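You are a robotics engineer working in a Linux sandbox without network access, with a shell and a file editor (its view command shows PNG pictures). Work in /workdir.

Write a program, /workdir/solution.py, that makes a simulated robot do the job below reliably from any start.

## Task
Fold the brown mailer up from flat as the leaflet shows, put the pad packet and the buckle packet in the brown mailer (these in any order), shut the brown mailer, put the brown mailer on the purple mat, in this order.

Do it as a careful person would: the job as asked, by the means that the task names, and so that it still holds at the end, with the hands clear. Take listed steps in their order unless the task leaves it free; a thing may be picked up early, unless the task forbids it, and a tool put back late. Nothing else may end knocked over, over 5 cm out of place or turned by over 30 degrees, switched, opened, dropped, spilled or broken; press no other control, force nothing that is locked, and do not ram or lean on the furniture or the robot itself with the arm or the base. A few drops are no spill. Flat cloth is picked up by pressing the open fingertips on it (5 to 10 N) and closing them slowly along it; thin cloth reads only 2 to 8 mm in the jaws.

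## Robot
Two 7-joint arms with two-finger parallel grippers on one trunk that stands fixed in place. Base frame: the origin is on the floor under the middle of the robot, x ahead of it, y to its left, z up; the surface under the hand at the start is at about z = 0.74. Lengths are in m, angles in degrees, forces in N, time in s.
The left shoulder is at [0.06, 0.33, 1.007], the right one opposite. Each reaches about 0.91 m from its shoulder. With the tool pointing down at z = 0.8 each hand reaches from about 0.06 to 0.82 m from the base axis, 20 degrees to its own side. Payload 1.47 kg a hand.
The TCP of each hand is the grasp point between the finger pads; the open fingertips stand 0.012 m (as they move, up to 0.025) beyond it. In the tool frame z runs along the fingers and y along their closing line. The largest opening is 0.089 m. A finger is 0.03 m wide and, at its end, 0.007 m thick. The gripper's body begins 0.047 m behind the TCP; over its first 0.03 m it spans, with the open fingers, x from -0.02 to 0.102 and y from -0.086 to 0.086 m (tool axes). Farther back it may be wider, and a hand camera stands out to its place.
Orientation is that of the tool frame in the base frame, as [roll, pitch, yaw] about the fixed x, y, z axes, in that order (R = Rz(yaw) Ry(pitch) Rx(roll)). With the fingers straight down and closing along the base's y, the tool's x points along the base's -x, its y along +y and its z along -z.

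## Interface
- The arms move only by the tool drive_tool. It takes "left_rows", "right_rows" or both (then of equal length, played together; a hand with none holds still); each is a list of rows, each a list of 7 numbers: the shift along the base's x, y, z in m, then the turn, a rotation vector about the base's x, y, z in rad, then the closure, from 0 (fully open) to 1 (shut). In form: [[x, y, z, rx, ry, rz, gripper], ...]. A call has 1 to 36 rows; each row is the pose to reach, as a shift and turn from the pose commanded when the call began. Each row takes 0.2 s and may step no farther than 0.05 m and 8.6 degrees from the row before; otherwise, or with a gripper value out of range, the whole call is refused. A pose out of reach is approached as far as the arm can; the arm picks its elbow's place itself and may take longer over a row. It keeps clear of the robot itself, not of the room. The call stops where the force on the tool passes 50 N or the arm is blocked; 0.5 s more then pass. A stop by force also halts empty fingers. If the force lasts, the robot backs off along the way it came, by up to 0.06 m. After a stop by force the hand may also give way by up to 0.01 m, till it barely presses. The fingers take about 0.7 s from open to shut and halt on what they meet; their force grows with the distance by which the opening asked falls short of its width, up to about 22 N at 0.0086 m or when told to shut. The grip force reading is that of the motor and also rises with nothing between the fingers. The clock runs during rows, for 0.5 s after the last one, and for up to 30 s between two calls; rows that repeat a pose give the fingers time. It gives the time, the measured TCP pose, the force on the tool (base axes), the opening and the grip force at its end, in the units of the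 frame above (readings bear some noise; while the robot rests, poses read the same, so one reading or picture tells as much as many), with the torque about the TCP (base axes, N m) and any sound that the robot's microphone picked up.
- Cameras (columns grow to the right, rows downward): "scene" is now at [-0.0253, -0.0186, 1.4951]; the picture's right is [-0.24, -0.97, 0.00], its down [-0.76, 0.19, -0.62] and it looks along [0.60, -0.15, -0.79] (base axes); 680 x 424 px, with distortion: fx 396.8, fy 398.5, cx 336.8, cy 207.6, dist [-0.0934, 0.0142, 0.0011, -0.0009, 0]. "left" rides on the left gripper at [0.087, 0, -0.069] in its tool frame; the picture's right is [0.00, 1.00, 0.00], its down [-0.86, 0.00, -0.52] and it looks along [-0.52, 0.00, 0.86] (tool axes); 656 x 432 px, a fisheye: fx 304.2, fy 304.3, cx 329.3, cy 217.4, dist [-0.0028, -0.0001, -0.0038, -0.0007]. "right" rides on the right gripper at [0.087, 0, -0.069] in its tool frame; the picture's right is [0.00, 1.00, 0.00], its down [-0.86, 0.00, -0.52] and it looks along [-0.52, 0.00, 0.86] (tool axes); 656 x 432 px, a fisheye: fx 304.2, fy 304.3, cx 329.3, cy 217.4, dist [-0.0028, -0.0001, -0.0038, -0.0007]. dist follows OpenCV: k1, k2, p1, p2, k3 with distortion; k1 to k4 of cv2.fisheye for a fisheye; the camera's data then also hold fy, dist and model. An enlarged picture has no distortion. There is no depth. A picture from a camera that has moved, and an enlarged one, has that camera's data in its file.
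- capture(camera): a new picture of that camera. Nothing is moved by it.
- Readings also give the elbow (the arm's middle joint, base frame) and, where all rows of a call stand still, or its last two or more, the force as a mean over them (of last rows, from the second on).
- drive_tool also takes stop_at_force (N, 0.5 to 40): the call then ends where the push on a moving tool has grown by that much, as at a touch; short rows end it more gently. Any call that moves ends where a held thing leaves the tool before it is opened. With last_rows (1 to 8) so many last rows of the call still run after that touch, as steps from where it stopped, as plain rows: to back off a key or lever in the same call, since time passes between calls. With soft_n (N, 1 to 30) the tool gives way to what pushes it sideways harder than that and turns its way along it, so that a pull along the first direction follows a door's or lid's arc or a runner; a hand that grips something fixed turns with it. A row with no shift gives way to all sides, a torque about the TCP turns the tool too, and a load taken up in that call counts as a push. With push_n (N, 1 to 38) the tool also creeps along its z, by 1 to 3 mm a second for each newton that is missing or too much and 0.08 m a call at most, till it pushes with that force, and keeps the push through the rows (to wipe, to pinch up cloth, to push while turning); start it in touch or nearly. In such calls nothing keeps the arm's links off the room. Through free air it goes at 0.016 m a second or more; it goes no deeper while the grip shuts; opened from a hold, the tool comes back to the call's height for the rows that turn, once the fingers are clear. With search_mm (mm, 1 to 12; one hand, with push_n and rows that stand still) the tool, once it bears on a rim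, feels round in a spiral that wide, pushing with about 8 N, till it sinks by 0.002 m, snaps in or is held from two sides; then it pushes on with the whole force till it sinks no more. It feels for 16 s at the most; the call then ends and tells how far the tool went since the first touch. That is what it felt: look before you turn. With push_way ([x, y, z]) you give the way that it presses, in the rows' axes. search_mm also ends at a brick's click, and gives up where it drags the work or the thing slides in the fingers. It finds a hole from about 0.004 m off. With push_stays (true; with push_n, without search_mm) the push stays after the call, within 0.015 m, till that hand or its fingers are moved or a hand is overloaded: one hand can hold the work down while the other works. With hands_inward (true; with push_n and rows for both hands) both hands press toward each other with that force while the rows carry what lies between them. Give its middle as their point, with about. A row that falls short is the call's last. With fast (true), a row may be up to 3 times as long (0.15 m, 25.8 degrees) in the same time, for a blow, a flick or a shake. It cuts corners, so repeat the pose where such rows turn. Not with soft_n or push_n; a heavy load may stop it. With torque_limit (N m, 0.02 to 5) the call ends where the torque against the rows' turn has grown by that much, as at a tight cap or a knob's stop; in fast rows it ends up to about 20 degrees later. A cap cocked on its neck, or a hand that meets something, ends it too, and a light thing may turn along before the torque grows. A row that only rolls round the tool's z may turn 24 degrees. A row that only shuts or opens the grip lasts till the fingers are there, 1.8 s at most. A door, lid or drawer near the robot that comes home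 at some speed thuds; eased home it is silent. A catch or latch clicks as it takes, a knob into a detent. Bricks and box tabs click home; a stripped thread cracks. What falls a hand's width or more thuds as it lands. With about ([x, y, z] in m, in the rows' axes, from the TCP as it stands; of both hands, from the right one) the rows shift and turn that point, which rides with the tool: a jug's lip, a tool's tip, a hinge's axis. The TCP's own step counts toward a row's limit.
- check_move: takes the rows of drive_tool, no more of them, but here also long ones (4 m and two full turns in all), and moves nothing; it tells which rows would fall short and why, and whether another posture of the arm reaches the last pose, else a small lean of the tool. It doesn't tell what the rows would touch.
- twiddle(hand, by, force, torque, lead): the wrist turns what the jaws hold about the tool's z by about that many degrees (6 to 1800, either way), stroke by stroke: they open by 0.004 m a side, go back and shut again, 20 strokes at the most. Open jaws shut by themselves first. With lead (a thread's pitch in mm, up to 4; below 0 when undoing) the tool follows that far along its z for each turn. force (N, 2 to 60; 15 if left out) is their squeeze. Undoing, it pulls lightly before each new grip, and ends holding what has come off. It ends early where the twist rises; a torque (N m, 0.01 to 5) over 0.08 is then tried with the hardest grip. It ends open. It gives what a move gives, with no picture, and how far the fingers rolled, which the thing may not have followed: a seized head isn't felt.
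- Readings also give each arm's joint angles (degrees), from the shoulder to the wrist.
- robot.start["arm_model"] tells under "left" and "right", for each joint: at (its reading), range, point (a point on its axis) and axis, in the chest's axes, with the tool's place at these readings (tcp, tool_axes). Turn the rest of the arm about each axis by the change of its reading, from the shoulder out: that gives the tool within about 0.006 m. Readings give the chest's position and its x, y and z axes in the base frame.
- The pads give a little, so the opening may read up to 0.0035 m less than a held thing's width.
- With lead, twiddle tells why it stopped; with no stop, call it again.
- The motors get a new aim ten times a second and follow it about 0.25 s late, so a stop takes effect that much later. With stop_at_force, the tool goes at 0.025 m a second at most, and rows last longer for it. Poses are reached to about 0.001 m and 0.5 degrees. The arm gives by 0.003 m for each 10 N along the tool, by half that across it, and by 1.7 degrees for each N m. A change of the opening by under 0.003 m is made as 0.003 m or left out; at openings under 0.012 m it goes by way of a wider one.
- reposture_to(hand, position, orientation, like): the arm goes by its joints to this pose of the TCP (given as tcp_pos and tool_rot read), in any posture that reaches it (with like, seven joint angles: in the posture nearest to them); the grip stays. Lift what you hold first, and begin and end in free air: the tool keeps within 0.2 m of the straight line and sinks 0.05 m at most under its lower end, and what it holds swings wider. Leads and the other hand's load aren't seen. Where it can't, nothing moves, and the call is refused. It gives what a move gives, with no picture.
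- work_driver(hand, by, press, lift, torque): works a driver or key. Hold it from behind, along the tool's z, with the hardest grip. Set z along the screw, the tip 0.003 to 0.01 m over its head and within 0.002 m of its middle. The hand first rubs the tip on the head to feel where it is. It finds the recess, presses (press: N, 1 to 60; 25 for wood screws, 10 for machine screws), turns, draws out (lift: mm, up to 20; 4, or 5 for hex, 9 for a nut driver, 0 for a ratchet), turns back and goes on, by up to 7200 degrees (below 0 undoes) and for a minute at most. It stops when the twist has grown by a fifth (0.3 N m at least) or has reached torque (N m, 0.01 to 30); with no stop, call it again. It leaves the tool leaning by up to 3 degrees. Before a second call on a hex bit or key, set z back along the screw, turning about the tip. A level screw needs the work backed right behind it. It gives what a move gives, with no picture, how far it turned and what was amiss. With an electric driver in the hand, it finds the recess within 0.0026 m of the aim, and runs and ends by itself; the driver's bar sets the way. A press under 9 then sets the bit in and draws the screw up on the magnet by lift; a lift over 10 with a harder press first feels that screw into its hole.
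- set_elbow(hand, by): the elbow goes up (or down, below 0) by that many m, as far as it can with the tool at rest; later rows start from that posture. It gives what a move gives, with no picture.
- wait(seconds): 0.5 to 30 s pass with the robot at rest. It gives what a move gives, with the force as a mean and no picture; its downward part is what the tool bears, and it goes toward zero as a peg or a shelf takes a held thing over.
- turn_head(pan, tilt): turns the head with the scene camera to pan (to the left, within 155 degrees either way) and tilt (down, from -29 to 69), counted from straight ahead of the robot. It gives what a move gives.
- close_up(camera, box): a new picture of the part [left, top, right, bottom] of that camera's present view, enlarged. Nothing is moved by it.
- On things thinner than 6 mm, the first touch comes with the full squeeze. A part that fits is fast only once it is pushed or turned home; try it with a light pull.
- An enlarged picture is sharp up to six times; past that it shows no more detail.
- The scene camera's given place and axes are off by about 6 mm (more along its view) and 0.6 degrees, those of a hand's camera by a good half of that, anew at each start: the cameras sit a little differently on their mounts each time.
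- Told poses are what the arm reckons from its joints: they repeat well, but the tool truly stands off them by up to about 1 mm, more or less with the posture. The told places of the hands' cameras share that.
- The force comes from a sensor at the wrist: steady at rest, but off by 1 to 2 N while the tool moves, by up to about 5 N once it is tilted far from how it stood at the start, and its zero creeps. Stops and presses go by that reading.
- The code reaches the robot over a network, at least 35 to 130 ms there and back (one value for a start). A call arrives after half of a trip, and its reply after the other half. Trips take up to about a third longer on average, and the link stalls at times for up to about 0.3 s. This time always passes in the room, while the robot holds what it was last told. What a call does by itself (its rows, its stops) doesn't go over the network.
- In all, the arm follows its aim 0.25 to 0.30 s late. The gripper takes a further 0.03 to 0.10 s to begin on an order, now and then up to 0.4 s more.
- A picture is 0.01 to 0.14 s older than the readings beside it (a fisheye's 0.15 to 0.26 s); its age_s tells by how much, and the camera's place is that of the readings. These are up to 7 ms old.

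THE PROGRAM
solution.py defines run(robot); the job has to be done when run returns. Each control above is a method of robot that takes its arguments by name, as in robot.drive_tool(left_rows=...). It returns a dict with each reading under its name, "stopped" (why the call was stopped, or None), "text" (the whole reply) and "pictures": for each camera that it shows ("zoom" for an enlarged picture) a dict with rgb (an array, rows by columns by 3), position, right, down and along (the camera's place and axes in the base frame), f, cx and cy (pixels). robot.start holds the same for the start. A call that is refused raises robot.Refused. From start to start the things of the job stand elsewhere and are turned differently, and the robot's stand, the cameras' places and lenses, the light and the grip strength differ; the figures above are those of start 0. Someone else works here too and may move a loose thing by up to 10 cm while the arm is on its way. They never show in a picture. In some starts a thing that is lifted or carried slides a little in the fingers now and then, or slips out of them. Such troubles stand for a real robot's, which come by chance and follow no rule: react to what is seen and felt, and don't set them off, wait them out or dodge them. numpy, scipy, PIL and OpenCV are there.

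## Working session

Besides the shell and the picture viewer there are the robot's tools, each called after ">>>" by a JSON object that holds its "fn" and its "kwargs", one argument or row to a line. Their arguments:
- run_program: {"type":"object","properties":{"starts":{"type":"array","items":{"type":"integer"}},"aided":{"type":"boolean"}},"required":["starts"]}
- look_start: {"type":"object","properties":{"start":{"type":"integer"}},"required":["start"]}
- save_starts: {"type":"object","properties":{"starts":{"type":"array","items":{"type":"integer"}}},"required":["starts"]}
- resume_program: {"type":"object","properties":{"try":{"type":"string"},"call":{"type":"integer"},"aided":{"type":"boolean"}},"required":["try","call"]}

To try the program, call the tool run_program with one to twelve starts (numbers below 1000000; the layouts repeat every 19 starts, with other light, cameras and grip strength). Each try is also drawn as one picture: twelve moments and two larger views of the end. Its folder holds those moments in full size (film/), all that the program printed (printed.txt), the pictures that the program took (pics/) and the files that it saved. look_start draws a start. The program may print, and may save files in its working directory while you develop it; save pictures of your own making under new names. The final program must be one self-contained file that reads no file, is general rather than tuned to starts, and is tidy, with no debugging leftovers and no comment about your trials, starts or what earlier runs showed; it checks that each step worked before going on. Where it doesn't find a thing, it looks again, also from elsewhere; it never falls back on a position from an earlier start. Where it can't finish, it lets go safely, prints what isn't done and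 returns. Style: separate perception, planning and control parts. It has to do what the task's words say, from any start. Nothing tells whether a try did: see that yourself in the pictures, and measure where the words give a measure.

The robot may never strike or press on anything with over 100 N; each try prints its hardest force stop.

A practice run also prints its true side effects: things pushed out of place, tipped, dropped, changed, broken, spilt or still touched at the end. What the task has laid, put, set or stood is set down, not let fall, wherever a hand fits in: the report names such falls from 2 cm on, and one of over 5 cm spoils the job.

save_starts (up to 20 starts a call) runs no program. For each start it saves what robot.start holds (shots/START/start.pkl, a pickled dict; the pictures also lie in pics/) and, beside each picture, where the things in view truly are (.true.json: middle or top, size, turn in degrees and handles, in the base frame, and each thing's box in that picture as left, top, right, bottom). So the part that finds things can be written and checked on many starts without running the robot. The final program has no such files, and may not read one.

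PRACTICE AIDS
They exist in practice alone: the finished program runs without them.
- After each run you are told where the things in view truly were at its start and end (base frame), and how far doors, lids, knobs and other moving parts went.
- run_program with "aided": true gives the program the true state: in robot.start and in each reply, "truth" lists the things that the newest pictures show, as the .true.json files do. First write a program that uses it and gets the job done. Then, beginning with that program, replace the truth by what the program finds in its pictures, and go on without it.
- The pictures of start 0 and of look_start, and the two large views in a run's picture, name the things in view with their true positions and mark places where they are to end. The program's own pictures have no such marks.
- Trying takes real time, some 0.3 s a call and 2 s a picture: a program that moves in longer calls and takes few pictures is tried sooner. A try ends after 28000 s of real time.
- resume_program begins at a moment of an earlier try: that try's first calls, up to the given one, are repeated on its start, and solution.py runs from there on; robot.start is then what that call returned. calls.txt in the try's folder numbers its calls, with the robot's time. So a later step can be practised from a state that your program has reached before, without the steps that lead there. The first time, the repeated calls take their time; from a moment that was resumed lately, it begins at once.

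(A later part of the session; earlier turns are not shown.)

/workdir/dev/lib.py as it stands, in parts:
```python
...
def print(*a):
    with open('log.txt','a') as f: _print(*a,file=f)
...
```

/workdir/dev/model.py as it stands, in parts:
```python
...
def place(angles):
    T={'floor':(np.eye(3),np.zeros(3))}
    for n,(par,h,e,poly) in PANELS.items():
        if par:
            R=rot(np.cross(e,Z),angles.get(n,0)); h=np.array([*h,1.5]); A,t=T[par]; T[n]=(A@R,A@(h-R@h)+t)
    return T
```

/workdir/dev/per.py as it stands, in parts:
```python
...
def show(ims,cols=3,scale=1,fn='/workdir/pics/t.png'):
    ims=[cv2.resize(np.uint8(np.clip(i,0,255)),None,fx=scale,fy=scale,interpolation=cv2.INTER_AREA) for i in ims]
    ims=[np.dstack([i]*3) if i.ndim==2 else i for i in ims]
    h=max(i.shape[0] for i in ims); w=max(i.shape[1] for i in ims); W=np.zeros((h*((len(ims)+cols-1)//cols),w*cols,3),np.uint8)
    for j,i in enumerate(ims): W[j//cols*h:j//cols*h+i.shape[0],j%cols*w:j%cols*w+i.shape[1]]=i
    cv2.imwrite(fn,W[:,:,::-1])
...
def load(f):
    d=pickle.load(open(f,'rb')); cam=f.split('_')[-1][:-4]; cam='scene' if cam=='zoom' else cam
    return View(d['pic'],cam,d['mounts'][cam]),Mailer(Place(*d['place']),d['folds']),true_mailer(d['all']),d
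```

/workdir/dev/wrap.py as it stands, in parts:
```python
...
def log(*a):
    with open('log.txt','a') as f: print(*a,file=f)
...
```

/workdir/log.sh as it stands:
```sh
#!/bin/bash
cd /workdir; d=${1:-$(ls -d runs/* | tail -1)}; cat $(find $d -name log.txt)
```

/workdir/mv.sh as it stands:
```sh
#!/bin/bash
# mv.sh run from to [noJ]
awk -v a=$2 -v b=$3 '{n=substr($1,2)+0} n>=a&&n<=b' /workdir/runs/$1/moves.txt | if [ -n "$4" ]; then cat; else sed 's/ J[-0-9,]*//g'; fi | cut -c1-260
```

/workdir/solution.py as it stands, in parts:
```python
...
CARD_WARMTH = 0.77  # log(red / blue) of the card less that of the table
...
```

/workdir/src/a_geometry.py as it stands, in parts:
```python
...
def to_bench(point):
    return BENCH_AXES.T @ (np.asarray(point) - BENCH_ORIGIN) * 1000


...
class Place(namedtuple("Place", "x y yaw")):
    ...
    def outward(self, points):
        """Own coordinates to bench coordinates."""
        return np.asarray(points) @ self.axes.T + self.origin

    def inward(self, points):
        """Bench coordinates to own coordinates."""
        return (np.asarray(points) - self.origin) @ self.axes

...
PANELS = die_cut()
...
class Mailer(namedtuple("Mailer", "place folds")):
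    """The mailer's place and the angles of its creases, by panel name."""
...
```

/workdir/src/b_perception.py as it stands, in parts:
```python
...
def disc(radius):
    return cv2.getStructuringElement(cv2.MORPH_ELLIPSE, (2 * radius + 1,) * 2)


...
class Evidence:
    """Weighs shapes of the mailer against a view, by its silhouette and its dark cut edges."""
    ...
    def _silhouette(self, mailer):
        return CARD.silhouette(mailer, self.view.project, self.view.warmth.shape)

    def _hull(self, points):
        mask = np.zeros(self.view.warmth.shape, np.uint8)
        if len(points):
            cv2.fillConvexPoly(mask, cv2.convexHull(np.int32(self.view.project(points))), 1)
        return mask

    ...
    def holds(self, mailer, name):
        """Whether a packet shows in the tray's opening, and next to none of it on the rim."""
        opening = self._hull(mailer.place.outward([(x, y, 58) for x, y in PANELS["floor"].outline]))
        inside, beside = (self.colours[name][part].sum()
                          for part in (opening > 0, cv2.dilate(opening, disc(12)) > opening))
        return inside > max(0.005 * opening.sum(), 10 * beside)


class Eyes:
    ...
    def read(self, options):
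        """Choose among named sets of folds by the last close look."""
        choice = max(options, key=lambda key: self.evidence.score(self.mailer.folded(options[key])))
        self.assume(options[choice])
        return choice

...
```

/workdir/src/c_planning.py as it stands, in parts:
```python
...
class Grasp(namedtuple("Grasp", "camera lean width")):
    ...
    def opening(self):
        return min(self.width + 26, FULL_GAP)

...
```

View /workdir/pics/t.png

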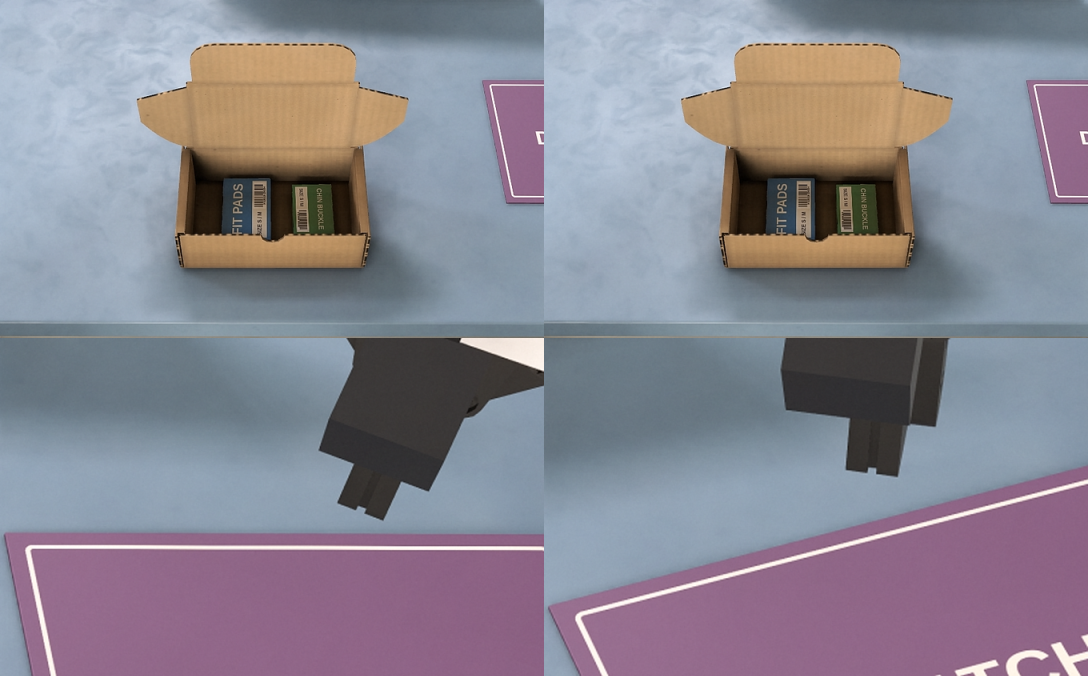

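```bash
cd /workdir && cat > /tmp/b.py <<'EOF'
exec(open('/workdir/dev/per.py').read())
import re,os
R=[]
for r in sorted(glob.glob('runs/06[7-9]*')+glob.glob('runs/07*')):
    txt=open(r+'/log.txt').read()
    for m in re.finditer(r'#(\d+) track',txt):
        f='%s/%03d_zoom.pkl'%(r,int(m[1]))
        if not os.path.exists(f): continue
        d=pickle.load(open(f,'rb'))
        if 'packet in' not in d['step']: continue
        v,M,T,d=load(f); M=Mailer(T.place,M.folds); E=Evidence(v,M)
        inside=E._silhouette(M); around=(cv2.dilate(inside,disc(45))>inside)&(v.rgb.max(-1)>70); table=around&(v.warmth<=np.median(v.warmth[around]))
        w,g=(t-np.median(t[table]) for t in (v.warmth,v.green))
        op=E._hull(M.place.outward([(x,y,58) for x,y in PANELS['floor'].outline]))>0
        tr={n:(lambda t:(abs(M.place.inward(t))[:2]<(85,50)).all() and t[2]<45)(to_bench(d['all'][n+' packet'].get('centre',d['all'][n+' packet'].get('top')))) for n in ('pad','buckle')}
        sh=lambda m:ndimage.binary_opening(m,disc(2))[op].mean()
        R.append((f,tr['pad'],tr['buckle'],E.colours['pad'][op].mean(),sh((w<-0.1)&(g<0.2)),sh((w<0.15)&(g<0.2)),E.colours['buckle'][op].mean(),E.holds(M,'pad'),E.holds(M,'buckle')))
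A=np.array([r[1:] for r in R],float); np.set_printoptions(precision=4)
for k,n in ((2,'pad strict'),(3,'pad -0.1'),(4,'pad .15')):
    print(n,'in',np.sort(A[A[:,0]>0,k])[:6],'out',np.sort(A[A[:,0]==0,k])[-6:])
print('buckle in',np.sort(A[(A[:,1]>0)&(A[:,0]==0),5])[:6],'out',np.sort(A[A[:,1]==0,5])[-6:])
print([r[0] for r in R if not r[1] and r[4]>0.003])
EOF
python /tmp/b.py
```

```text
pad strict in [0.0047 0.0049 0.0059 0.0094 0.018  0.0201] out [0. 0. 0. 0. 0. 0.]
pad -0.1 in [0.0427 0.043  0.0495 0.0539 0.0605 0.062 ] out [0. 0. 0. 0. 0. 0.]
pad .15 in [0.0799 0.0802 0.0806 0.0843 0.0853 0.086 ] out [0. 0. 0. 0. 0. 0.]
buckle in [0.0476 0.0478 0.0486 0.0487 0.0487 0.0501] out [0. 0. 0. 0. 0. 0.]
[]
```

```bash
cd /workdir && ./ed <<'EOF'
sub('P','''        self.card = warmth > CARD_WARMTH - 0.15
        self.bare = (warmth < 0.15) & ~ndimage.binary_dilation(self.colours["pad"], disc(8))
''','''        self.card, self.blue = warmth > CARD_WARMTH - 0.15, warmth < 0.15
        self.bare = self.blue & ~ndimage.binary_dilation(self.colours["pad"], disc(8))
        self.blue = ndimage.binary_opening(self.blue & (green < 0.2), disc(2))
''')
sub('P','''        inside, beside = (self.colours[name][part].sum()
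                          for part in (opening > 0, cv2.dilate(opening, disc(12)) > opening))
        return inside > max(0.005 * opening.sum(), 10 * beside)
''','''        inside = (self.blue if name == "pad" else self.colours[name])[opening > 0].sum()
        beside = self.colours[name][cv2.dilate(opening, disc(12)) > opening].sum()
        return inside > max(0.008 * opening.sum(), 10 * beside)
''')
EOF
./mv.sh 073_start93 436 453; sed -n '/^def lid_shutting/,/^def carrying/p' src/c_planning.py; for r in 90 92 95; do grep -h "lower_lid" runs/073_start$r/moves.txt | sed 's/ J[-0-9,]*//g' | cut -c1-150; done
cat > /tmp/b.py <<'EOF'
exec(open('/workdir/dev/per.py').read())
ims=[]
for f in ['runs/073_start93/454_right.pkl','runs/073_start93/452_zoom.pkl',sorted(glob.glob('runs/073_start95/*_right.pkl'))[-1],sorted(glob.glob('runs/073_start95/*_zoom.pkl'))[-3]]:
    v,M,T,d=load(f); ims+=[v.rgb]
show(ims,2)
EOF
python /tmp/b.py
```

```text
#437 lower_lid<shut r 94.3,0.6,52.8 g20.9 F0.4,1.4,7.7 | 
#438 repose<lower_lid l -169.7,0.1,200.0 g0.0 F1.0,-1.1,-1.1 | 
#439 lower_lid<shut l -40.8,43.9,220.3 g46.7 F0.8,-1.0,-1.2 | 
#440 lower_lid<shut l -40.0,-13.9,91.8 g45.2 F1.1,-1.3,3.2 | lid=48 tuck=114 RWg=89
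#441 lower_lid<shut l -40.8,-27.3,75.5 g50.5 F0.2,3.0,2.5 | lid=70 tuck=104 box 0.4,461.0,0.7 pad -25.0,464.0,-90.0 z27 t0 buc -13.0,449.0,115.0 z11 t0
#442 lower_lid<shut l -41.1,-26.3,66.7 g49.8 F-1.5,4.0,13.1 | lid=82 tuck=96
#443 wait<lower_lid  | 
#444 lower_lid<shut l -41.3,-32.7,109.0 g47.5 F0.4,-0.2,-0.3 | 
#445 lower_lid<shut l -168.9,-32.2,174.7 g47.5 F0.6,-0.3,-0.2 r 93.9,-0.5,52.8 g20.9 F0.8,-0.3,9.3 | fron=89 back=91
#446 _wait_at<stand_aside l -253.7,-22.2,260.1 g47.5 F0.2,0.0,-0.2 | 
#447 repose<_wait_at l -254.9,-21.3,260.2 g47.5 F0.1,-0.1,0.0 | 
#448 lift<let_go r 93.6,-0.5,84.0 g20.1 F0.1,0.2,-0.3 | 
#449 let_go<lower_lid r 169.2,-15.3,118.8 g20.1 F-0.1,0.1,-0.2 | 
#450 _wait_at<stand_aside r 253.7,-18.5,258.9 g20.1 F-0.3,-0.2,-0.4 | 
#451 repose<_wait_at r 255.1,-18.1,260.2 g20.1 F0.1,-0.2,0.0 | 
#453 shut r 160.0,29.7,34.6 g0.0 F-0.1,-0.1,-0.1 | 
def lid_shutting():
    """Paths on which one finger pulls the lid down while the other steers the tuck flap in."""
    def steering(lid, tuck, on_lid, on_tuck):
        flap = Flap(LID.point(LID_LENGTH, lid, 0), Z, -Y)
        return pads_at(LID.point(on_lid, lid), flap.point(on_tuck, lid + tuck), 0)

    def pressing(lid, on_lid, y, z):
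        return pads_at(LID.point(on_lid, lid), (LID.hinge[0], y, z), 0)

    steer = [steering(*row) for row in (
        (-6, 66, 96, 44), (0, 72, 94, 44), (7, 72, 92, 44), (14, 72, 88, 44), (20, 72, 84, 44),
        (28, 74, 76, 42), (35, 78, 68, 40), (40, 88, 62, 38), (44, 98, 58, 36), (48, 108, 56, 35),
        (51, 116, 55, 34), (51, 118, 55, 34), (51, 118, 55, 34))]
    enter = [steering(*row) for row in (
        (54, 119, 55, 33), (57, 119, 55, 32), (60, 117, 55, 31), (64, 112, 55, 28),
        (67, 106, 55, 25))] + [pressing(70, 56, -49, 73), pressing(75, 57, -54, 73)]
    press = [pressing(*row) for row in (
        (81, 58, -56, 70), (86, 59, -56, 67), (90, 60, -56, 64), (93, 60, -56, 63),
        (95, 60, -56, 62.5))]
    come = [steer[0].but(-170, 0, 200), steer[0].but(x=-130, z=220), steer[0].but(z=220)]
    leave = [press[-1].but(z=175), press[-1].but(x=-170, z=175)]
    return come, steer, enter, press, leave


def clamp(squeeze, lean, lift=0):
    """Both hands against the shut mailer's ends. The left one leans back to reach farther."""
    poses = {}
    for side, axes, gap in ((LEFT, aim(-60, -150, lean), 0), (RIGHT, aim(180, 0, 20), 56)):
        end = Flap(np.array([88.2 * side, 0, HALF_CARD]), Z, -side * X)
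        poses[side] = end.pushed(axes, 34, 0).moved(-side * squeeze, 0, lift).but(gap=gap)
    return poses


def carrying_lean(place):
#389 repose<lower_lid r 174.9,-9.6,114.4 g30.4 F-0.3,-0.6,-0.6 | 
#391 lower_lid<shut r 94.1,0.3,52.9 g20.8 F0.0,-0.6,7.7 | 
#392 repose<lower_lid l -170.0,0.2,200.4 g0.0 F-0.7,-0.1,-0.5 | 
#393 lower_lid<shut l -40.5,44.8,219.6 g46.8 F-0.6,-0.2,-0.4 | 
#394 lower_lid<shut l -39.3,-14.1,92.0 g44.5 F-0.9,0.1,1.1 | lid=49 tuck=113
#395 lower_lid<shut l -39.4,-13.4,92.2 g43.9 F-0.1,-2.4,2.6 r 94.1,0.4,52.8 g20.8 F-0.1,-0.7,8.7 | 
#396 lower_lid<shut l -39.2,-27.0,75.6 g52.0 F-0.6,1.6,2.7 | fron=89 lid=70 tuck=103
#397 lower_lid<shut l -39.4,-30.2,61.4 g47.6 F-2.0,0.4,5.5 | lid=91 tuck=88
#398 wait<lower_lid  |  pad -26.0,465.0,91.0 z11 t0
#399 lower_lid<shut l -170.0,-32.1,175.0 g47.2 F-0.5,-0.4,-0.4 | back=91
#403 let_go<lower_lid r 170.2,-15.2,119.0 g20.0 F-0.6,-0.5,-0.5 | 
#368 repose<lower_lid r 174.4,-9.7,114.0 g30.4 F0.2,0.8,-0.4 | 
#370 lower_lid<shut r 93.7,0.3,52.6 g20.8 F0.7,0.4,7.9 | 
#371 repose<lower_lid l -169.6,-0.2,200.2 g0.0 F0.1,0.0,-0.5 | 
#372 lower_lid<shut l -40.3,43.9,220.4 g46.8 F-0.1,0.8,0.2 | 
#373 lower_lid<shut l -39.4,-14.4,91.8 g44.5 F0.4,0.7,1.5 | lid=49 tuck=114
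#374 lower_lid<shut l -39.3,-12.4,91.8 g43.9 F1.3,-1.9,2.4 r 94.0,0.4,52.3 g21.3 F0.1,1.3,8.0 | tuck=117
#375 lower_lid<shut l -39.6,-26.2,75.4 g52.0 F0.0,2.6,2.9 | fron=89 lid=70 tuck=103
#376 lower_lid<shut l -39.7,-29.8,61.9 g48.4 F-1.0,1.8,5.9 | lid=91 tuck=88 buc 41.0,463.0,-89.0 z11 t0
#377 wait<lower_lid  | 
#378 lower_lid<shut l -170.0,-32.5,174.6 g48.1 F0.1,0.2,-0.3 | back=91 box 1.7,458.6,1.8
#382 let_go<lower_lid r 170.6,-15.0,119.7 g20.0 F-0.1,0.8,-0.2 | 
#381 repose<lower_lid r 174.5,-9.7,113.7 g30.4 F1.0,0.6,-0.1 | 
#383 lower_lid<shut r 94.0,0.5,52.3 g21.2 F1.2,0.4,8.2 | 
#384 repose<lower_lid l -170.2,0.6,200.3 g0.0 F1.1,0.0,-0.2 | 
#385 lower_lid<shut l -39.7,43.8,220.0 g47.5 F1.0,-0.3,-0.5 | 
#386 lower_lid<shut l -39.1,-13.4,92.0 g43.9 F1.9,-2.7,3.6 | lid=49 tuck=114
#387 lower_lid<shut l -39.8,-28.2,75.3 g51.7 F1.1,-0.7,3.3 | fron=89 lid=71 tuck=103 box -2.1,461.3,1.1 pad -27.0,463.0,-89.0 z11 t0 buc 38.0,465.0,-9
#388 lower_lid<shut l -40.0,-29.8,61.4 g48.4 F0.2,0.7,5.6 | lid=91 tuck=88
#389 wait<lower_lid  | 
#390 lower_lid<shut l -169.8,-31.7,175.4 g48.1 F0.3,-0.2,-0.4 | back=91
#394 let_go<lower_lid r 170.6,-14.4,120.4 g20.3 F0.8,0.4,-0.5 | 
```

View /workdir/pics/t.png

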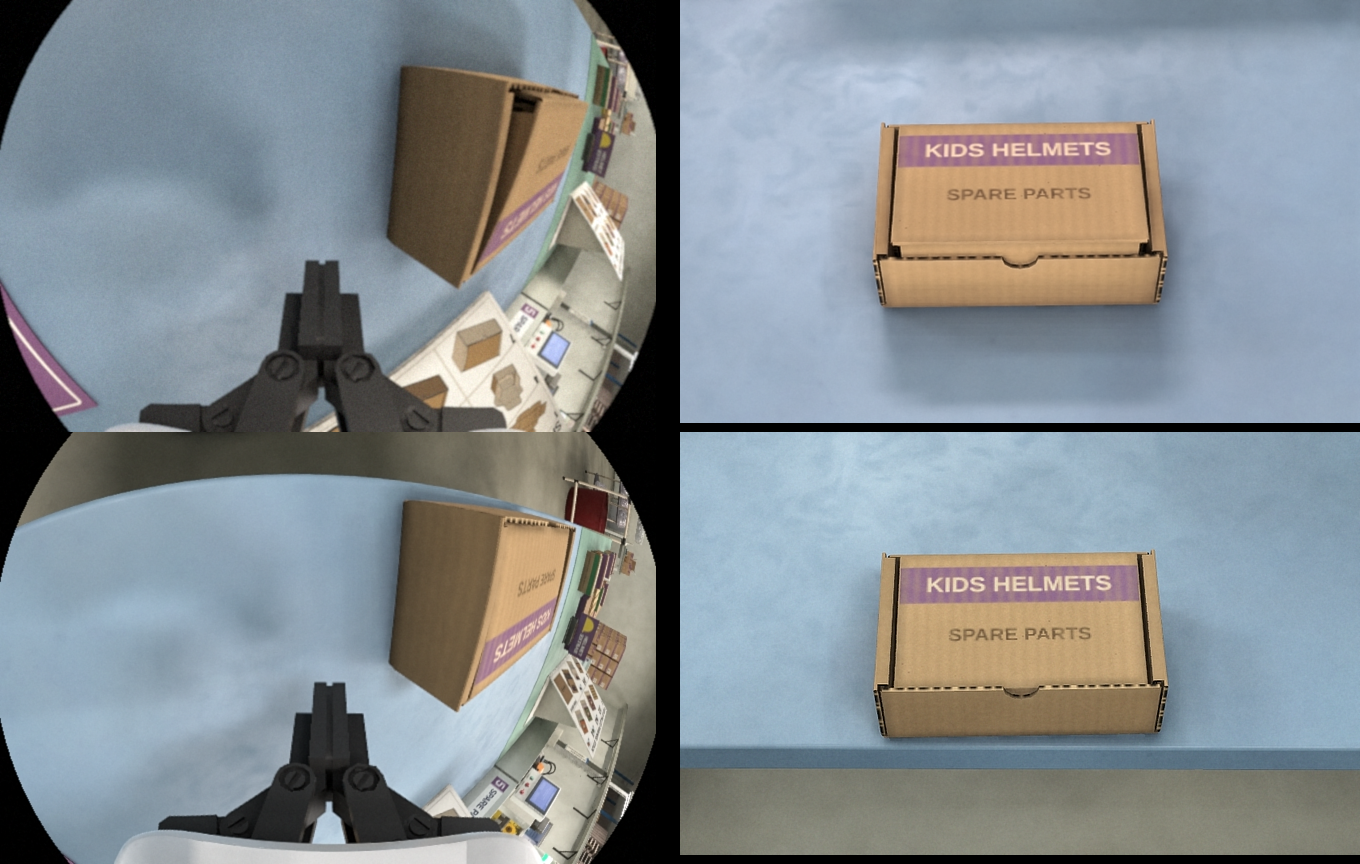

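```bash
cd /workdir && for d in runs/069* runs/07*; do grep -B1 "wait<lower_lid" $d/moves.txt | head -1 | sed 's/ J[-0-9,]*//g' | awk '{split($4,p,","); split($6,f,","); printf "%s/%s ", p[3], f[3]}'; done; echo; for r in 86 88 102 103; do echo == $r; ./log.sh runs/073_start$r | sed -n '/fold the front/,/fold the back/p' | cut -c1-170; done; sed -n '/^class Peel/,/^# --- Laying/p' src/c_planning.py; sed -n '/^# --- Folding the tray/,/^def ear_crease/p' src/c_planning.py
```

```text
61.3/5.1 61.4/6.7 61.5/6.2 61.1/6.2 61.8/7.2 61.2/5.3 61.7/6.5 61.5/6.2 62.4/7.1 61.2/6.2 61.6/6.2 61.3/7.3 61.0/5.2 60.9/5.2 61.3/5.4 61.4/5.5 61.3/4.9 61.2/6.6 61.1/4.7 61.5/4.9 61.5/6.8 61.6/5.8 61.1/6.3 61.4/5.2 61.0/5.7 61.2/6.6 61.3/6.4 61.1/6.6 61.2/5.9 62.1/6.0 61.1/5.2 61.4/5.5 61.9/5.9 66.7/13.1 61.2/5.4 61.4/5.6 
== 86
#50 t=92 real=219 fold the front wall up
  #52 track 0.002 err -0.4,-1.1,-0.0
  #57 track 0.002 err -0.4,-1.2,-0.0
  #77 read 18 {'fron': 12, 'LFE': 0, 'RFE': 0}
  #77 track 0.009 err -0.4,-1.5,-0.0
  #77 read 12 {'fron': 12, 'LFE': 0, 'RFE': 0}
  #77 HITCH the front wall does not stand
  #79 track 0.002 err -0.5,-1.4,-0.1
  #85 track 0.002 err -0.5,-1.2,-0.3
  #97 read 90 {'fron': 89, 'LFE': -31, 'RFE': -31}
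  #97 track 0.005 err -0.4,-1.7,-0.3
  #97 read 90 {'fron': 89, 'LFE': -31, 'RFE': -31}
#97 t=190 real=419 fold the back wall up
== 88
#52 t=117 real=286 fold the front wall up
  #54 track 0.002 err 0.4,-0.4,-0.1
  #60 track 0.002 err 0.5,-0.2,-0.1
  #80 read 16 {'fron': 10, 'LFE': 0, 'RFE': 0}
  #80 track 0.010 err 0.4,-0.0,-0.3
  #80 read 10 {'fron': 10, 'LFE': 0, 'RFE': 0}
  #80 HITCH the front wall does not stand
  #82 track 0.002 err 0.3,-0.2,-0.4
  #88 track 0.002 err 0.6,-0.1,-0.5
  #100 read 90 {'fron': 91, 'LFE': -36, 'RFE': -36}
  #100 track 0.006 err 0.7,-0.8,-0.3
  #100 read 92 {'fron': 91, 'LFE': -36, 'RFE': -36}
#100 t=217 real=501 fold the back wall up
== 102
#51 t=108 real=247 fold the front wall up
  #53 track 0.003 err -0.3,0.0,0.3
  #59 track 0.003 err -0.2,-0.1,0.3
  #79 read 20 {'fron': 12, 'LFE': 0, 'RFE': 0}
  #79 track 0.019 err -0.3,-0.2,0.1
  #79 read 12 {'fron': 12, 'LFE': 0, 'RFE': 0}
  #79 HITCH the front wall does not stand
  #81 track 0.002 err -0.2,-0.1,0.1
  #87 track 0.002 err -0.3,-0.2,0.1
  #99 read 90 {'fron': 91, 'LFE': -36, 'RFE': -36}
  #99 track 0.008 err -0.4,-0.5,0.2
  #99 read 92 {'fron': 91, 'LFE': -36, 'RFE': -36}
#99 t=208 real=458 fold the back wall up
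== 103
#87 t=171 real=373 fold the front wall up
  #89 track 0.002 err 1.0,0.5,0.1
  #95 track 0.002 err 0.7,0.2,0.0
  #99 ['crack', 'fold_front'] ['stopped in row 5 (left hand): the force on the tool passed its limit at 50 N (the readings are from after the stop); the commanded pose is
  #99 HITCH stopped in row 5 (left hand): the force on the tool passed its limit at 50 N (the readings are from after the stop); the commanded pose is now the measured on
  #108 track 0.003 err 0.8,0.3,0.1
  #113 track 0.002 err 0.9,0.6,0.0
  #122 HITCH the pad lost the flap's edge
  #132 track 0.007 err 0.6,1.6,0.1
  #138 track 0.007 err 0.8,1.7,0.1
  #158 read 92 {'fron': 91, 'LFE': -36, 'RFE': -36}
  #158 track 0.007 err 1.2,0.1,0.6
  #158 read 92 {'fron': 91, 'LFE': -36, 'RFE': -36}
#158 t=311 real=670 fold the back wall up
class Peel:
    """Lifting a flap off the table by the friction of one pad on the flap's free edge.

    Each of the `bites`, a small lift with a given force on the edge, leaves the edge a little
    higher on the pad. A lift to `crack` with the force `push` then breaks the fresh crease, while
    the pad moves in by `give` to follow a flap that bends.
    """

    GAP, LEAN = 60, 7

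    def __init__(self, hinge, outward, length, camera, bites, crack, push, give):
        self.flap = Flap(np.array([*hinge, HALF_CARD]), outward, Z)
        self.length, self.camera = length, camera
        self.bites, self.crack, self.push, self.give = bites, crack, push, give

    def axes(self, angle):
        x = turn(np.cross(self.flap.flat, Z), angle) @ heading(self.camera)
        z = -self.flap.along(90 - self.LEAN)
        z = unit(z - x * (x @ z))
        return np.stack([x, np.cross(z, x), z], 1)

    def at(self, inset, angle):
        """The pad `inset` inside the flap's edge, with the flap at an angle."""
        point = self.flap.point(self.length - inset, angle)
        return pad_at(point, self.axes(angle), self.GAP, -self.flap.flat)

    def on_table(self, inset):
        return self.at(inset, 0).moved(z=-1.5)

    def under(self, angle, overlap, inset):
        """The flap's edge resting `overlap` up the pad."""
        pose = self.at(0, angle)
        return pose.moved(*(overlap * pose.axes[:, 2] - inset * self.flap.flat))

    def hover(self, height=100):
        return self.at(-5, 0).moved(z=height)

    def meet(self, inset):
        return [self.hover(2)] + [self.on_table(v) for v in (-5, -5, 0, inset, inset)]

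    def bite(self, inset, angle):
        shares = (0.15, 0.3, 0.45, 0.6, 0.8, 1, 1, 1, 1, 1, 1, 0.7, 0.5, 0.3)
        more = self.give * (angle - 12) / 17
        return ([self.on_table(inset)] * 2 + [self.at(inset + more * s, angle * s) for s in shares]
                + [self.at(inset / 2, angle * 0.15), self.at(-4, angle * 0.1), self.at(-5, 1)]
                + [self.on_table(v) for v in (-5, -4, 0, inset, inset)])

    def lift(self, inset, quarter):
        return [self.at(inset + self.give * share / 4, self.crack * (quarter + share) / 4)
                for share in (0.25, 0.5, 0.75, 1)]

    def lower(self, inset):
        insets = *(inset * np.array([1, 1, 0.9, 0.8, 0.6, 0.3, 0])), -5
        angles = self.crack * np.array([1, 1, 0.8, 0.6, 0.45, 0.3, 0.25, 0.2])
        return [self.at(v, a) for v, a in zip(insets, angles)]

    def engage(self, inset):
        return [self.under(3.5, 6, -7)] * 3 + [self.under(4, 6, v) for v in (-2, inset, inset)]

    def raise_to(self, end, inset):
        return [self.under(a, 6 + max(0, a - 32) / 5, inset * cosd(a))
                for a in (4, *np.linspace(4, end, 22))]


# --- Moving the blank ---------------------------------------------------------------------------

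NOTCH, NOTCH_ANGLE = np.array([132, 53, 0]), 24
SMALL_TURN = 15


def work_place(mat, free_depth, table_front):
    """Where the blank is folded: squarely before the robot, clear of mat and leaflet.

    On a far table its front wall overhangs well, so that no pad catches on the table's edge.
    """
    y = min(USUAL_PLACE.y, free_depth - 282)
    if table_front > 320:
        y = np.clip(y, table_front + 66, table_front + 88)
    return Place(min(0, mat.x - MAT_SIZE[0] / 2 - 235), y, 0)


def tray_place(free_depth):
    """With its lid up the tray needs less room, and can stand where the arms are not cramped."""
    return Place(0, min(USUAL_PLACE.y, free_depth - 205), 0)


def turning_point(goal, free_depth, table_front):
    """Where the blank has room to turn about its centre."""
    y = min(max(goal.y + BLANK_CENTRE[1], table_front + 170), free_depth - BLANK_RADIUS - 20)
    return np.array([goal.x - 10, y, 0])


def notch_pose(side, place, diagonal, play):
    """Shut fingers that bear lightly on the table, in the notch between an ear and a side flap."""
    x_way = side * np.sign(cosd(place.yaw + diagonal * NOTCH_ANGLE))
    signs = np.array([x_way, x_way * diagonal, 0])
    corner = place.outward(signs * NOTCH)
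    lean = np.interp(reach_to(side, corner), (630, 760), (0, 28))
    axes = aim(-90 - 70 * side, bearing(side, corner) + 180, lean)
    tip = corner + (finger_reach(axes, -Z) - 0.9) * Z
    for way in (place.axes * signs).T[:2]:
        tip += way * (finger_reach(axes, -way) + play)
    return Pose(tip, axes)


def drag_stroke(start, pivot, goal):
    """Paths for two fingers that cage the blank by opposite notches and slide it to the goal.

    A large turn is made about the pivot, and only as far as the arms get without crossing.
    """
    wanted = wrap(goal.yaw - start.yaw)

    def rate(diagonal):
        first = wrap(start.yaw + diagonal * NOTCH_ANGLE, 180)
        last = np.clip(first + wanted, -72, 72)
        return abs(first) > 72, abs(first + wanted - last), max(abs(first), abs(last))

    diagonal = min((1, -1), key=rate)
    left_over = rate(diagonal)[1]
    centre = start.outward(BLANK_CENTRE)
    yaw = start.yaw + wanted - np.sign(wanted) * left_over
    stops = [(*centre, start.yaw)]
    if abs(wanted) > SMALL_TURN:
        stops += [(*pivot, start.yaw), (*pivot, yaw)]
    if not left_over:
        stops += [(*goal.outward(BLANK_CENTRE), yaw)]
    places = [start]
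    for a, b in zip(stops, stops[1:]):
        count = 2 + int(np.abs(np.subtract(b, a) / (19, 19, 1, 4)).max())
        places += [Place(*(stop[:3] - turn(Z, stop[3]) @ BLANK_CENTRE)[:2], stop[3])
                   for stop in np.linspace(a, b, count)]
    paths = {}
    for side in HAND:
        come, leave = ([notch_pose(side, place, diagonal, 22).moved(z=z) for z in (30, 0)]
                       for place in (start, places[-1]))
        paths[side] = come + [notch_pose(side, p, diagonal, 2) for p in places] + leave[::-1]
    return paths


def drag_route(start, pivot, goal):
    """The points that the blank's centre passes."""
    stops = [start.outward(BLANK_CENTRE), goal.outward(BLANK_CENTRE)]
    if abs(wrap(goal.yaw - start.yaw)) > SMALL_TURN:
        stops.insert(1, pivot)
    return np.concatenate([np.linspace(a, b, 12) for a, b in zip(stops, stops[1:])])


def clearance(points, route):
    """How far points are from all that the blank may sweep along a route."""
    return np.linalg.norm(points[..., None, :2] - route[:, :2], axis=-1).min(-1) - BLANK_RADIUS


# --- Folding the tray ---------------------------------------------------------------------------

FRONT_HOLD = Pose((12, 24, 3), aim(-23, 157, 52), 30)
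BACK_HOLD = Pose((30, -13, 3), aim(-95, 195, 30))  # in line with the push on the wing
FLAP_HOLD = Pose((-170, 0, 3), aim(0, 180, 40), 70)
FRONT_PINCH = Pose((25, -51.5, 32), aim(180))
FLOOR_HOLD = Pose((-45, -3, 3), aim(-70, 200, 28))
FRONT_PEEL = Peel((29, -51.5), -Y, 57, camera=0, bites=[(12, 11)], crack=40, push=10, give=0)
BACK_PEEL = Peel((101, 51.5), Y, 143, camera=-19.5,
                 bites=[(20, 6.5), (24, 5.5), (29, 5.5), (29, 5)], crack=44, push=4.2, give=3)
SIDE_PEEL = {side: Peel((88.2 * side, -27), side * X, 119.3, camera=-90, bites=[(14, 5)],
                        crack=44, push=4, give=4) for side in HAND}
ROLL_SHAPES = {"flat": (0, 0, 0), "cracked": (10, 7, 1), "sagging": (45, 8, 3),
               "bent": (47, 52, 8), "sprung": (51, 44, 63), "rolled": (90, 85, 95)}


def wall_shapes(name):
    """The folds that go with each angle of the front or back wall, below 0 for a tipped floor.

    Overbending a wall has turned its ears outward.
    """
    ears = [f"{word} {name} ear" for word in HAND.values()]
    tipped = range(-38, -5, 4) if name == "back" else ()
    return {a: {name: abs(a), "floor": max(-a, 0), **dict.fromkeys(ears, -25 * (a > 60))}
            for a in (*tipped, *range(0, 51, 2), *range(70, 111, 2))}


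def roll_folds(side, shape):
    return {f"{HAND[side]} {name}": angle
            for name, angle in zip(("wall", "crest", "liner"), ROLL_SHAPES[shape])}


def wall(way, x):
    """The front (-1) or back (+1) wall, at one point of its crease."""
    return Flap(np.array([x, 51.5 * way, HALF_CARD]), way * Y, Z)


def front_crease():
    """Paths that overbend the front wall, so that it springs back upright, and that leave it."""
    peel = FRONT_PEEL
    bend = ([peel.at(-5, 2)] + [peel.under(a, 6 + a / 30, 6 * cosd(a)) for a in range(8, 90, 8)]
            + [peel.at(10, a) for a in range(100, 165, 8)])
    leave = [peel.at(10, a) for a in (145, 125, 105, 85, 75)] + [peel.at(10, 75).moved(60, 0, 70)]
    return [[pose.moved(x=35) for pose in path] for path in (bend, leave)]


def back_release():
    peel = BACK_PEEL
    return ([peel.under(a, 18, 0) for a in range(85, 30, -10)]
            + [peel.under(35, 18, -20), peel.under(35, -50, -20)])


def back_crease(start, end=178):
    """Paths that lift the back wall by the lid's wing, overbend it and leave it.

    Two things spare the lid's crease: the push slows as the wall resists more, and the fingers
    slide across the lid, not down it, to reach the wall itself.
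    """
    def by_wing(angle, radius=132, x=98):
        return wall(1, x).pushed(aim(0, 0, 15), radius, angle)

    def by_wall(angle, radius=48, x=10):
        return wall(1, x).pushed(aim(0, 90, 12), radius, angle)

    crossing = [by_wall(125, 114, 50), by_wall(126, 90, 0), by_wall(128, 50)]
    angles = np.r_[np.linspace(start + 9, 85, 6), np.linspace(88, 125, 18), [125] * 8]
    bend = ([by_wing(start, 190), by_wing(start - 6, 160)] + [by_wing(a) for a in angles]
            + crossing + [by_wall(a) for a in np.linspace(136, end, 12)])
    leave = crossing[::-2] + [by_wing(a) for a in range(120, 79, -10)] + [by_wing(76, 160, 190)]
    return bend, leave


def ear_crease(side, way):
    """Paths to the front (-1) or back (+1) ear of a side, to overbend it and to leave it."""
    ear = Flap(np.array([84.9, 51.5 * way, 20]), X, -way * Y)
    towards, leans = ((5, -38), (46, 52, 52, 40)) if way > 0 else ((-35, -15), (35,) * 4)

    def pushing(angle):
        axes = aim(-104 - 4 * way, np.interp(angle, (0, 90), towards),
                   np.interp(angle, (-10, 20, 60, 100), leans))
        return ear.pushed(axes, np.interp(angle, (0, 80, 120, 170), (38, 30, 28, 36)), angle)

    behind = pushing(-55).but(x=104, y=113 * way)
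    if way > 0:
        come = [behind.but(175, -20, 110), behind.but(x=175, z=60), behind.but(x=150), behind]
    else:
        come = [behind.but(z=85), behind]
    bend = [pushing(a) for a in np.linspace(-35, 164, 12)]
    leave = [pushing(a) for a in (140, 110, 85, 70)] + [pushing(65).moved(60, -8 - 7 * way, 65)]
    return [on_side(side, path) for path in (come, bend, leave)]


def roll_over(side):
    """Paths that bend the raised side flap over the ears and that leave it."""
    def pushing(x, z, gap=32):
        return pad_at((x, -20, z), aim(-90), gap, -X).on(side)

    bend = [pushing(60, 97, 40), pushing(52, 88), pushing(48, 76), pushing(47, 66), pushing(47, 59)]
    return bend, [pushing(47, 64), pushing(50, 80), pushing(55, 100), pushing(70, 135)]


def roll_gather(side):
    """Raise a bent side flap, with one finger over its liner and the other behind its wall."""
    pads = ((120, 135, 165, 120), (150, 112, 192, 80), (144, 82, 186, 48), (131, 79, 173, 45),
            (118, 78, 160, 44), (108, 76, 150, 42), (98, 74, 140, 40), (88, 73, 130, 40),
            (77, 73, 120, 41), (66, 71, 110, 43), (56, 67, 100, 45), (48, 60, 93, 46),
            (46, 54, 92, 46))
    return on_side(side, [pads_at((a, -20, b), (c, -20, d), -90) for a, b, c, d in pads])


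def roll_home(side):
    """Sweep the liner down against the outer wall, ending with both pinched."""
    path = [pad_at((46, -20, 48), aim(-90, 0, 2), 46, X)]
    for angle, radius, outer in ((115, 42, 90), (125, 44, 90), (135, 46, 91), (145, 46, 92),
                                 (153, 45, 92), (160, 43, 92), (166, 41, 92), (171, 39, 92),
                                 (176, 37, 91)):
        x, z = 81.5 - radius * sind(angle), 60 + radius * cosd(angle)
        path.append(pad_at((x, -20, z), aim(-90), outer - x, X))
    return on_side(side, path + [WALL_PINCH.but(gap=gap) for gap in (8, 0, 0, 0)])


def back_nudge(side, angle):
    """Path to push the back wall up to an angle, by the lid's wing."""
    path = [wall(1, 112).pushed(aim(-90, 10, 40), 120, a)
            for a in (*np.linspace(64, angle, 5), angle, angle, angle - 9, angle - 17)]
    come, leave = ([pose.but(x=165, y=0), pose.but(x=165)] for pose in (path[0], path[-1]))
    return on_side(side, come + path + leave[::-1])


def front_nudge(side, angle):
    path = [wall(-1, 60).pushed(aim(-90, -60, 20), 45, a)
            for a in (*np.linspace(55, angle, 5), angle, angle, 84, 70)]
    leave = [path[-1].but(z=90), path[-1].but(x=170, z=120)]
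    return on_side(side, [path[0].but(z=90)] + path + leave)


WALL_PINCH = Pose((84.9, -20, 24), aim(-90))
WALL_GRIP = Pose((84.9, -18, 26), aim(-90, -90, 22))
CREST_PRESS = Pose((81, -20, 60), aim(-90))

# --- Handling the packets -----------------------------------------------------------------------

GRASP_LEAN, CARRYING_HEIGHT = 13, 24
SWING_X = -290  # so far from the tray the hand's camera can swing round
LANE_Y = -25  # so far forward the hand passes clear of the upright lid
PACKET_BERTH = {"pad": (-26, 4, 7), "buckle": (39, 4, -13)}  # x, y, tilt from the side wall


class Grasp(namedtuple("Grasp", "camera lean width")):
    """A way to hold a packet: the camera's azimuth, the lean toward it, the width in the jaws."""

    @property
    def opening(self):
        return min(self.width + 26, FULL_GAP)

    def pose(self, x, y):
        axes = aim(self.camera, self.camera, self.lean)
        return Pose((x, y, finger_reach(axes, -Z) + 2.5), axes)

    def enters(self, name):
        """Whether a packet held like this can go into the tray."""
        return self.lean == GRASP_LEAN and self.width == PACKET_SIZE[name][1]

    def spare_reach(self, x, y):
        """What the left arm's length and wrist have to spare in this grasp at a spot."""
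        tip, axes, _ = self.pose(x, y)
        back = SHOULDER[LEFT] - tip + 300 * Z
        wrist = tip - 272 * axes[:, 2] + 76 * unit(back - axes[:, 2] * (back @ axes[:, 2]))
        return min(615 - np.linalg.norm(wrist - SHOULDER[LEFT]),
                   3 * (145 - abs(wrap(self.camera - bearing(LEFT, tip)))))

    def spare_room(self, x, y, tall, low):
        """How well camera, knuckles and wrist clear the tall points, and the fingers the low."""
        tip, axes, _ = self.pose(x, y)
        hand = [(95, 0, -108), (0, 70, -75), (0, -70, -75), (-45, 0, -125)]
        fingers = [(a, b * (self.opening / 2 + 4), 0) for a in (-10, 0, 10) for b in (-1, 1)]
        return min(cdist(tip + parts @ axes.T, points).min() / needed - 1
                   for needed, parts, points in ((45, hand, tall), (11, fingers, low))) * 45

    def margin(self, x, y, obstacles):
        return min(self.spare_reach(x, y), self.spare_room(x, y, *obstacles))


def choose_grasp(name, place, obstacles, enough=0):
    """The grasp with which a packet can go into the tray, or else one that gets at it."""
    length, width, _ = PACKET_SIZE[name]
    options = [Grasp(place.yaw + swing, lean, size)
               for size, swings in ((width, (0, 180)), (length, (90, 270)))
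               for lean in (GRASP_LEAN, -10, -25, -38)
               for swing in sorted(swings, key=lambda s: abs(wrap(place.yaw + s - 40)))]
    return max(options, key=lambda grasp: min(grasp.margin(place.x, place.y, obstacles), enough))


def footprint(name, place):
    """Points all over a packet's base."""
    length, width, _ = PACKET_SIZE[name]
    shares = np.linspace(-0.5, 0.5, 9)
    return place.outward([(a * length, b * width, 0) for a in shares for b in shares])


def free_spots(packet, others, route, table_corners):
    """Spots in easy reach of the left hand that are clear of blank and packets, nearest first."""
    low, high = table_corners + [[55], [-55]]
    x, y = np.mgrid[low[0]:high[0]:15, low[1]:high[1]:15]
    spots = np.stack([x.ravel(), y.ravel(), np.zeros(x.size)], 1)
    lack = np.maximum(55 - clearance(spots, route), 0)
    lack += np.maximum(abs(reach_to(LEFT, spots) - 500) - 110, 0)
    for other in others:
        lack += np.maximum(120 - np.linalg.norm(spots - other, axis=1), 0)
    spots = spots[lack < lack.min() + 2]
    return spots[np.argsort(np.linalg.norm(spots - packet, axis=1)), :2]


def parking_spot(name, grasp, spots, obstacles):
    """The first spot from which a packet held in a grasp can later go straight into the tray."""
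    yaw = grasp.camera + 90 * (grasp.width != PACKET_SIZE[name][1])
    possible = [spot for spot in spots if grasp.margin(*spot, obstacles) > 0] or spots
    return next((spot for spot in possible
                 if choose_grasp(name, Place(*spot, yaw), obstacles, enough=18).enters(name)),
                possible[0])


def into_tray(name, start, grasp):
    """Path, in the mailer's frame, that takes a held packet from `start` to over its berth."""
    (x, y, tilt), lean = PACKET_BERTH[name], grasp.lean
    gate = np.array([SWING_X, LANE_Y, start.tip[2]])
    path = [start.but(x=min(start.tip[0], SWING_X))]
    cameras = np.linspace(wrap(azimuth(start.axes[:, 0]) - 90) + 90, -45, 6)
    path += [Pose(tip, aim(camera, camera, lean))
             for tip, camera in zip(np.linspace(path[0].tip, gate, 6), cameras)]
    path.append(Pose(gate + 100 * X, aim(-70, -70, lean)))
    axes = turn(Y, tilt) @ aim(-90, -90, lean)
    berth = Pose((x, y, 2 * HALF_CARD + finger_reach(axes, -Z, grasp.width + 8) + 1.5), axes)
    over = [berth.but(-140, -12, 86), berth.but(-85, -4, 86), berth.but(y=-4, z=86),
            berth.but(y=0, z=74)]
    return path + over, berth


# --- Shutting and carrying ----------------------------------------------------------------------

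LID = Flap(np.array([-40, 51.5, 58.3]), Z, -Y)
LID_LENGTH = 99.8
CREST_HOLD = pad_at((86.5, 0, 60), aim(-90, 0, 35), 20, X)
SIDE_LOOK = Pose((160, 30, 35), aim(-90, 0, 35))


def tuck_crease(start):
    """Paths that pinch the tuck flap from the right, overbend it and leave it."""
    def holding(angle, gap=2):
        fold = turn(X, angle)
        return Pose((0, 51.5, 158.1) + fold @ (55, 0, 27),
                    fold @ aim(0, 0, np.interp(angle, (0, 110), (60, 84))), gap)

    come = [holding(0, 70).moved(90, 0, 50), holding(start, 70).backed(100)]
    come += [holding(start, gap) for gap in (70, 12, 2, 2, 2)]
    bend = [holding(a) for a in np.linspace(start + 8, 128, 16)]
    leave = [holding(a) for a in (115, 100, 85, 75)] + [holding(75, 24)] * 2
    return come, bend, leave + [leave[-1].moved(x=120)]


def wing_crease(side):
    """Paths to a wing of the upright lid, to overbend it and to leave it."""
    wing = Flap(np.array([77, 51.5, 112]), X, -Y)

    def pushing(angle):
        toward = np.interp(angle, (0, 140), (15, -42))
        radius = np.interp(angle, (45, 105), (42, 38))
        return wing.pushed(aim(toward + 175, toward, 68), radius, angle)

    behind = pushing(-15)
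    come = [behind.but(185, 20, 130), behind.but(x=165), behind]
    leave = [pushing(a) for a in (140, 115, 90, 70)] + [pushing(70).moved(75, -15, 20)]
    return [on_side(side, p) for p in (come, [pushing(a) for a in range(0, 166, 15)], leave)]


def lid_shutting():
    """Paths on which one finger pulls the lid down while the other steers the tuck flap in."""
    def steering(lid, tuck, on_lid, on_tuck):
        flap = Flap(LID.point(LID_LENGTH, lid, 0), Z, -Y)
        return pads_at(LID.point(on_lid, lid), flap.point(on_tuck, lid + tuck), 0)

    def pressing(lid, on_lid, y, z):
        return pads_at(LID.point(on_lid, lid), (LID.hinge[0], y, z), 0)

    steer = [steering(*row) for row in (
        (-6, 66, 96, 44), (0, 72, 94, 44), (7, 72, 92, 44), (14, 72, 88, 44), (20, 72, 84, 44),
        (28, 74, 76, 42), (35, 78, 68, 40), (40, 88, 62, 38), (44, 98, 58, 36), (48, 108, 56, 35),
        (51, 116, 55, 34), (51, 118, 55, 34), (51, 118, 55, 34))]
    enter = [steering(*row) for row in (
        (54, 119, 55, 33), (57, 119, 55, 32), (60, 117, 55, 31), (64, 112, 55, 28),
        (67, 106, 55, 25))] + [pressing(70, 56, -49, 73), pressing(75, 57, -54, 73)]
    press = [pressing(*row) for row in (
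        (81, 58, -56, 70), (86, 59, -56, 67), (90, 60, -56, 64), (93, 60, -56, 63),
        (95, 60, -56, 62.5))]
    come = [steer[0].but(-170, 0, 200), steer[0].but(x=-130, z=220), steer[0].but(z=220)]
    leave = [press[-1].but(z=175), press[-1].but(x=-170, z=175)]
    return come, steer, enter, press, leave


def clamp(squeeze, lean, lift=0):
    """Both hands against the shut mailer's ends. The left one leans back to reach farther."""
    poses = {}
    for side, axes, gap in ((LEFT, aim(-60, -150, lean), 0), (RIGHT, aim(180, 0, 20), 56)):
        end = Flap(np.array([88.2 * side, 0, HALF_CARD]), Z, -side * X)
        poses[side] = end.pushed(axes, 34, 0).moved(-side * squeeze, 0, lift).but(gap=gap)
    return poses


def carrying_lean(place):
    return np.interp(reach_to(LEFT, place.origin), (530, 930), (20, 55))


def spot_on_mat(mat):
    """The mat's middle, or a little short of it where the left arm would be at full stretch."""
    away = (mat.origin - SHOULDER[LEFT])[:2]
    short = np.clip(np.linalg.norm(away) - 940, 0, 18)
    return Place(*(mat.origin[:2] - short * unit(away * (0.6, 1))), mat.yaw)


# --- Folding the tray ---------------------------------------------------------------------------

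FRONT_HOLD = Pose((12, 24, 3), aim(-23, 157, 52), 30)
BACK_HOLD = Pose((30, -13, 3), aim(-95, 195, 30))  # in line with the push on the wing
FLAP_HOLD = Pose((-170, 0, 3), aim(0, 180, 40), 70)
FRONT_PINCH = Pose((25, -51.5, 32), aim(180))
FLOOR_HOLD = Pose((-45, -3, 3), aim(-70, 200, 28))
FRONT_PEEL = Peel((29, -51.5), -Y, 57, camera=0, bites=[(12, 11)], crack=40, push=10, give=0)
BACK_PEEL = Peel((101, 51.5), Y, 143, camera=-19.5,
                 bites=[(20, 6.5), (24, 5.5), (29, 5.5), (29, 5)], crack=44, push=4.2, give=3)
SIDE_PEEL = {side: Peel((88.2 * side, -27), side * X, 119.3, camera=-90, bites=[(14, 5)],
                        crack=44, push=4, give=4) for side in HAND}
ROLL_SHAPES = {"flat": (0, 0, 0), "cracked": (10, 7, 1), "sagging": (45, 8, 3),
               "bent": (47, 52, 8), "sprung": (51, 44, 63), "rolled": (90, 85, 95)}


def wall_shapes(name):
    """The folds that go with each angle of the front or back wall, below 0 for a tipped floor.

    Overbending a wall has turned its ears outward.
    """
    ears = [f"{word} {name} ear" for word in HAND.values()]
    tipped = range(-38, -5, 4) if name == "back" else ()
    return {a: {name: abs(a), "floor": max(-a, 0), **dict.fromkeys(ears, -25 * (a > 60))}
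            for a in (*tipped, *range(0, 51, 2), *range(70, 111, 2))}


def roll_folds(side, shape):
    return {f"{HAND[side]} {name}": angle
            for name, angle in zip(("wall", "crest", "liner"), ROLL_SHAPES[shape])}


def wall(way, x):
    """The front (-1) or back (+1) wall, at one point of its crease."""
    return Flap(np.array([x, 51.5 * way, HALF_CARD]), way * Y, Z)


def front_crease():
    """Paths that overbend the front wall, so that it springs back upright, and that leave it."""
    peel = FRONT_PEEL
    bend = ([peel.at(-5, 2)] + [peel.under(a, 6 + a / 30, 6 * cosd(a)) for a in range(8, 90, 8)]
            + [peel.at(10, a) for a in range(100, 165, 8)])
    leave = [peel.at(10, a) for a in (145, 125, 105, 85, 75)] + [peel.at(10, 75).moved(60, 0, 70)]
    return [[pose.moved(x=35) for pose in path] for path in (bend, leave)]


def back_release():
    peel = BACK_PEEL
    return ([peel.under(a, 18, 0) for a in range(85, 30, -10)]
            + [peel.under(35, 18, -20), peel.under(35, -50, -20)])


def back_crease(start, end=178):
    """Paths that lift the back wall by the lid's wing, overbend it and leave it.

    Two things spare the lid's crease: the push slows as the wall resists more, and the fingers
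    slide across the lid, not down it, to reach the wall itself.
    """
    def by_wing(angle, radius=132, x=98):
        return wall(1, x).pushed(aim(0, 0, 15), radius, angle)

    def by_wall(angle, radius=48, x=10):
        return wall(1, x).pushed(aim(0, 90, 12), radius, angle)

    crossing = [by_wall(125, 114, 50), by_wall(126, 90, 0), by_wall(128, 50)]
    angles = np.r_[np.linspace(start + 9, 85, 6), np.linspace(88, 125, 18), [125] * 8]
    bend = ([by_wing(start, 190), by_wing(start - 6, 160)] + [by_wing(a) for a in angles]
            + crossing + [by_wall(a) for a in np.linspace(136, end, 12)])
    leave = crossing[::-2] + [by_wing(a) for a in range(120, 79, -10)] + [by_wing(76, 160, 190)]
    return bend, leave


def ear_crease(side, way):
```

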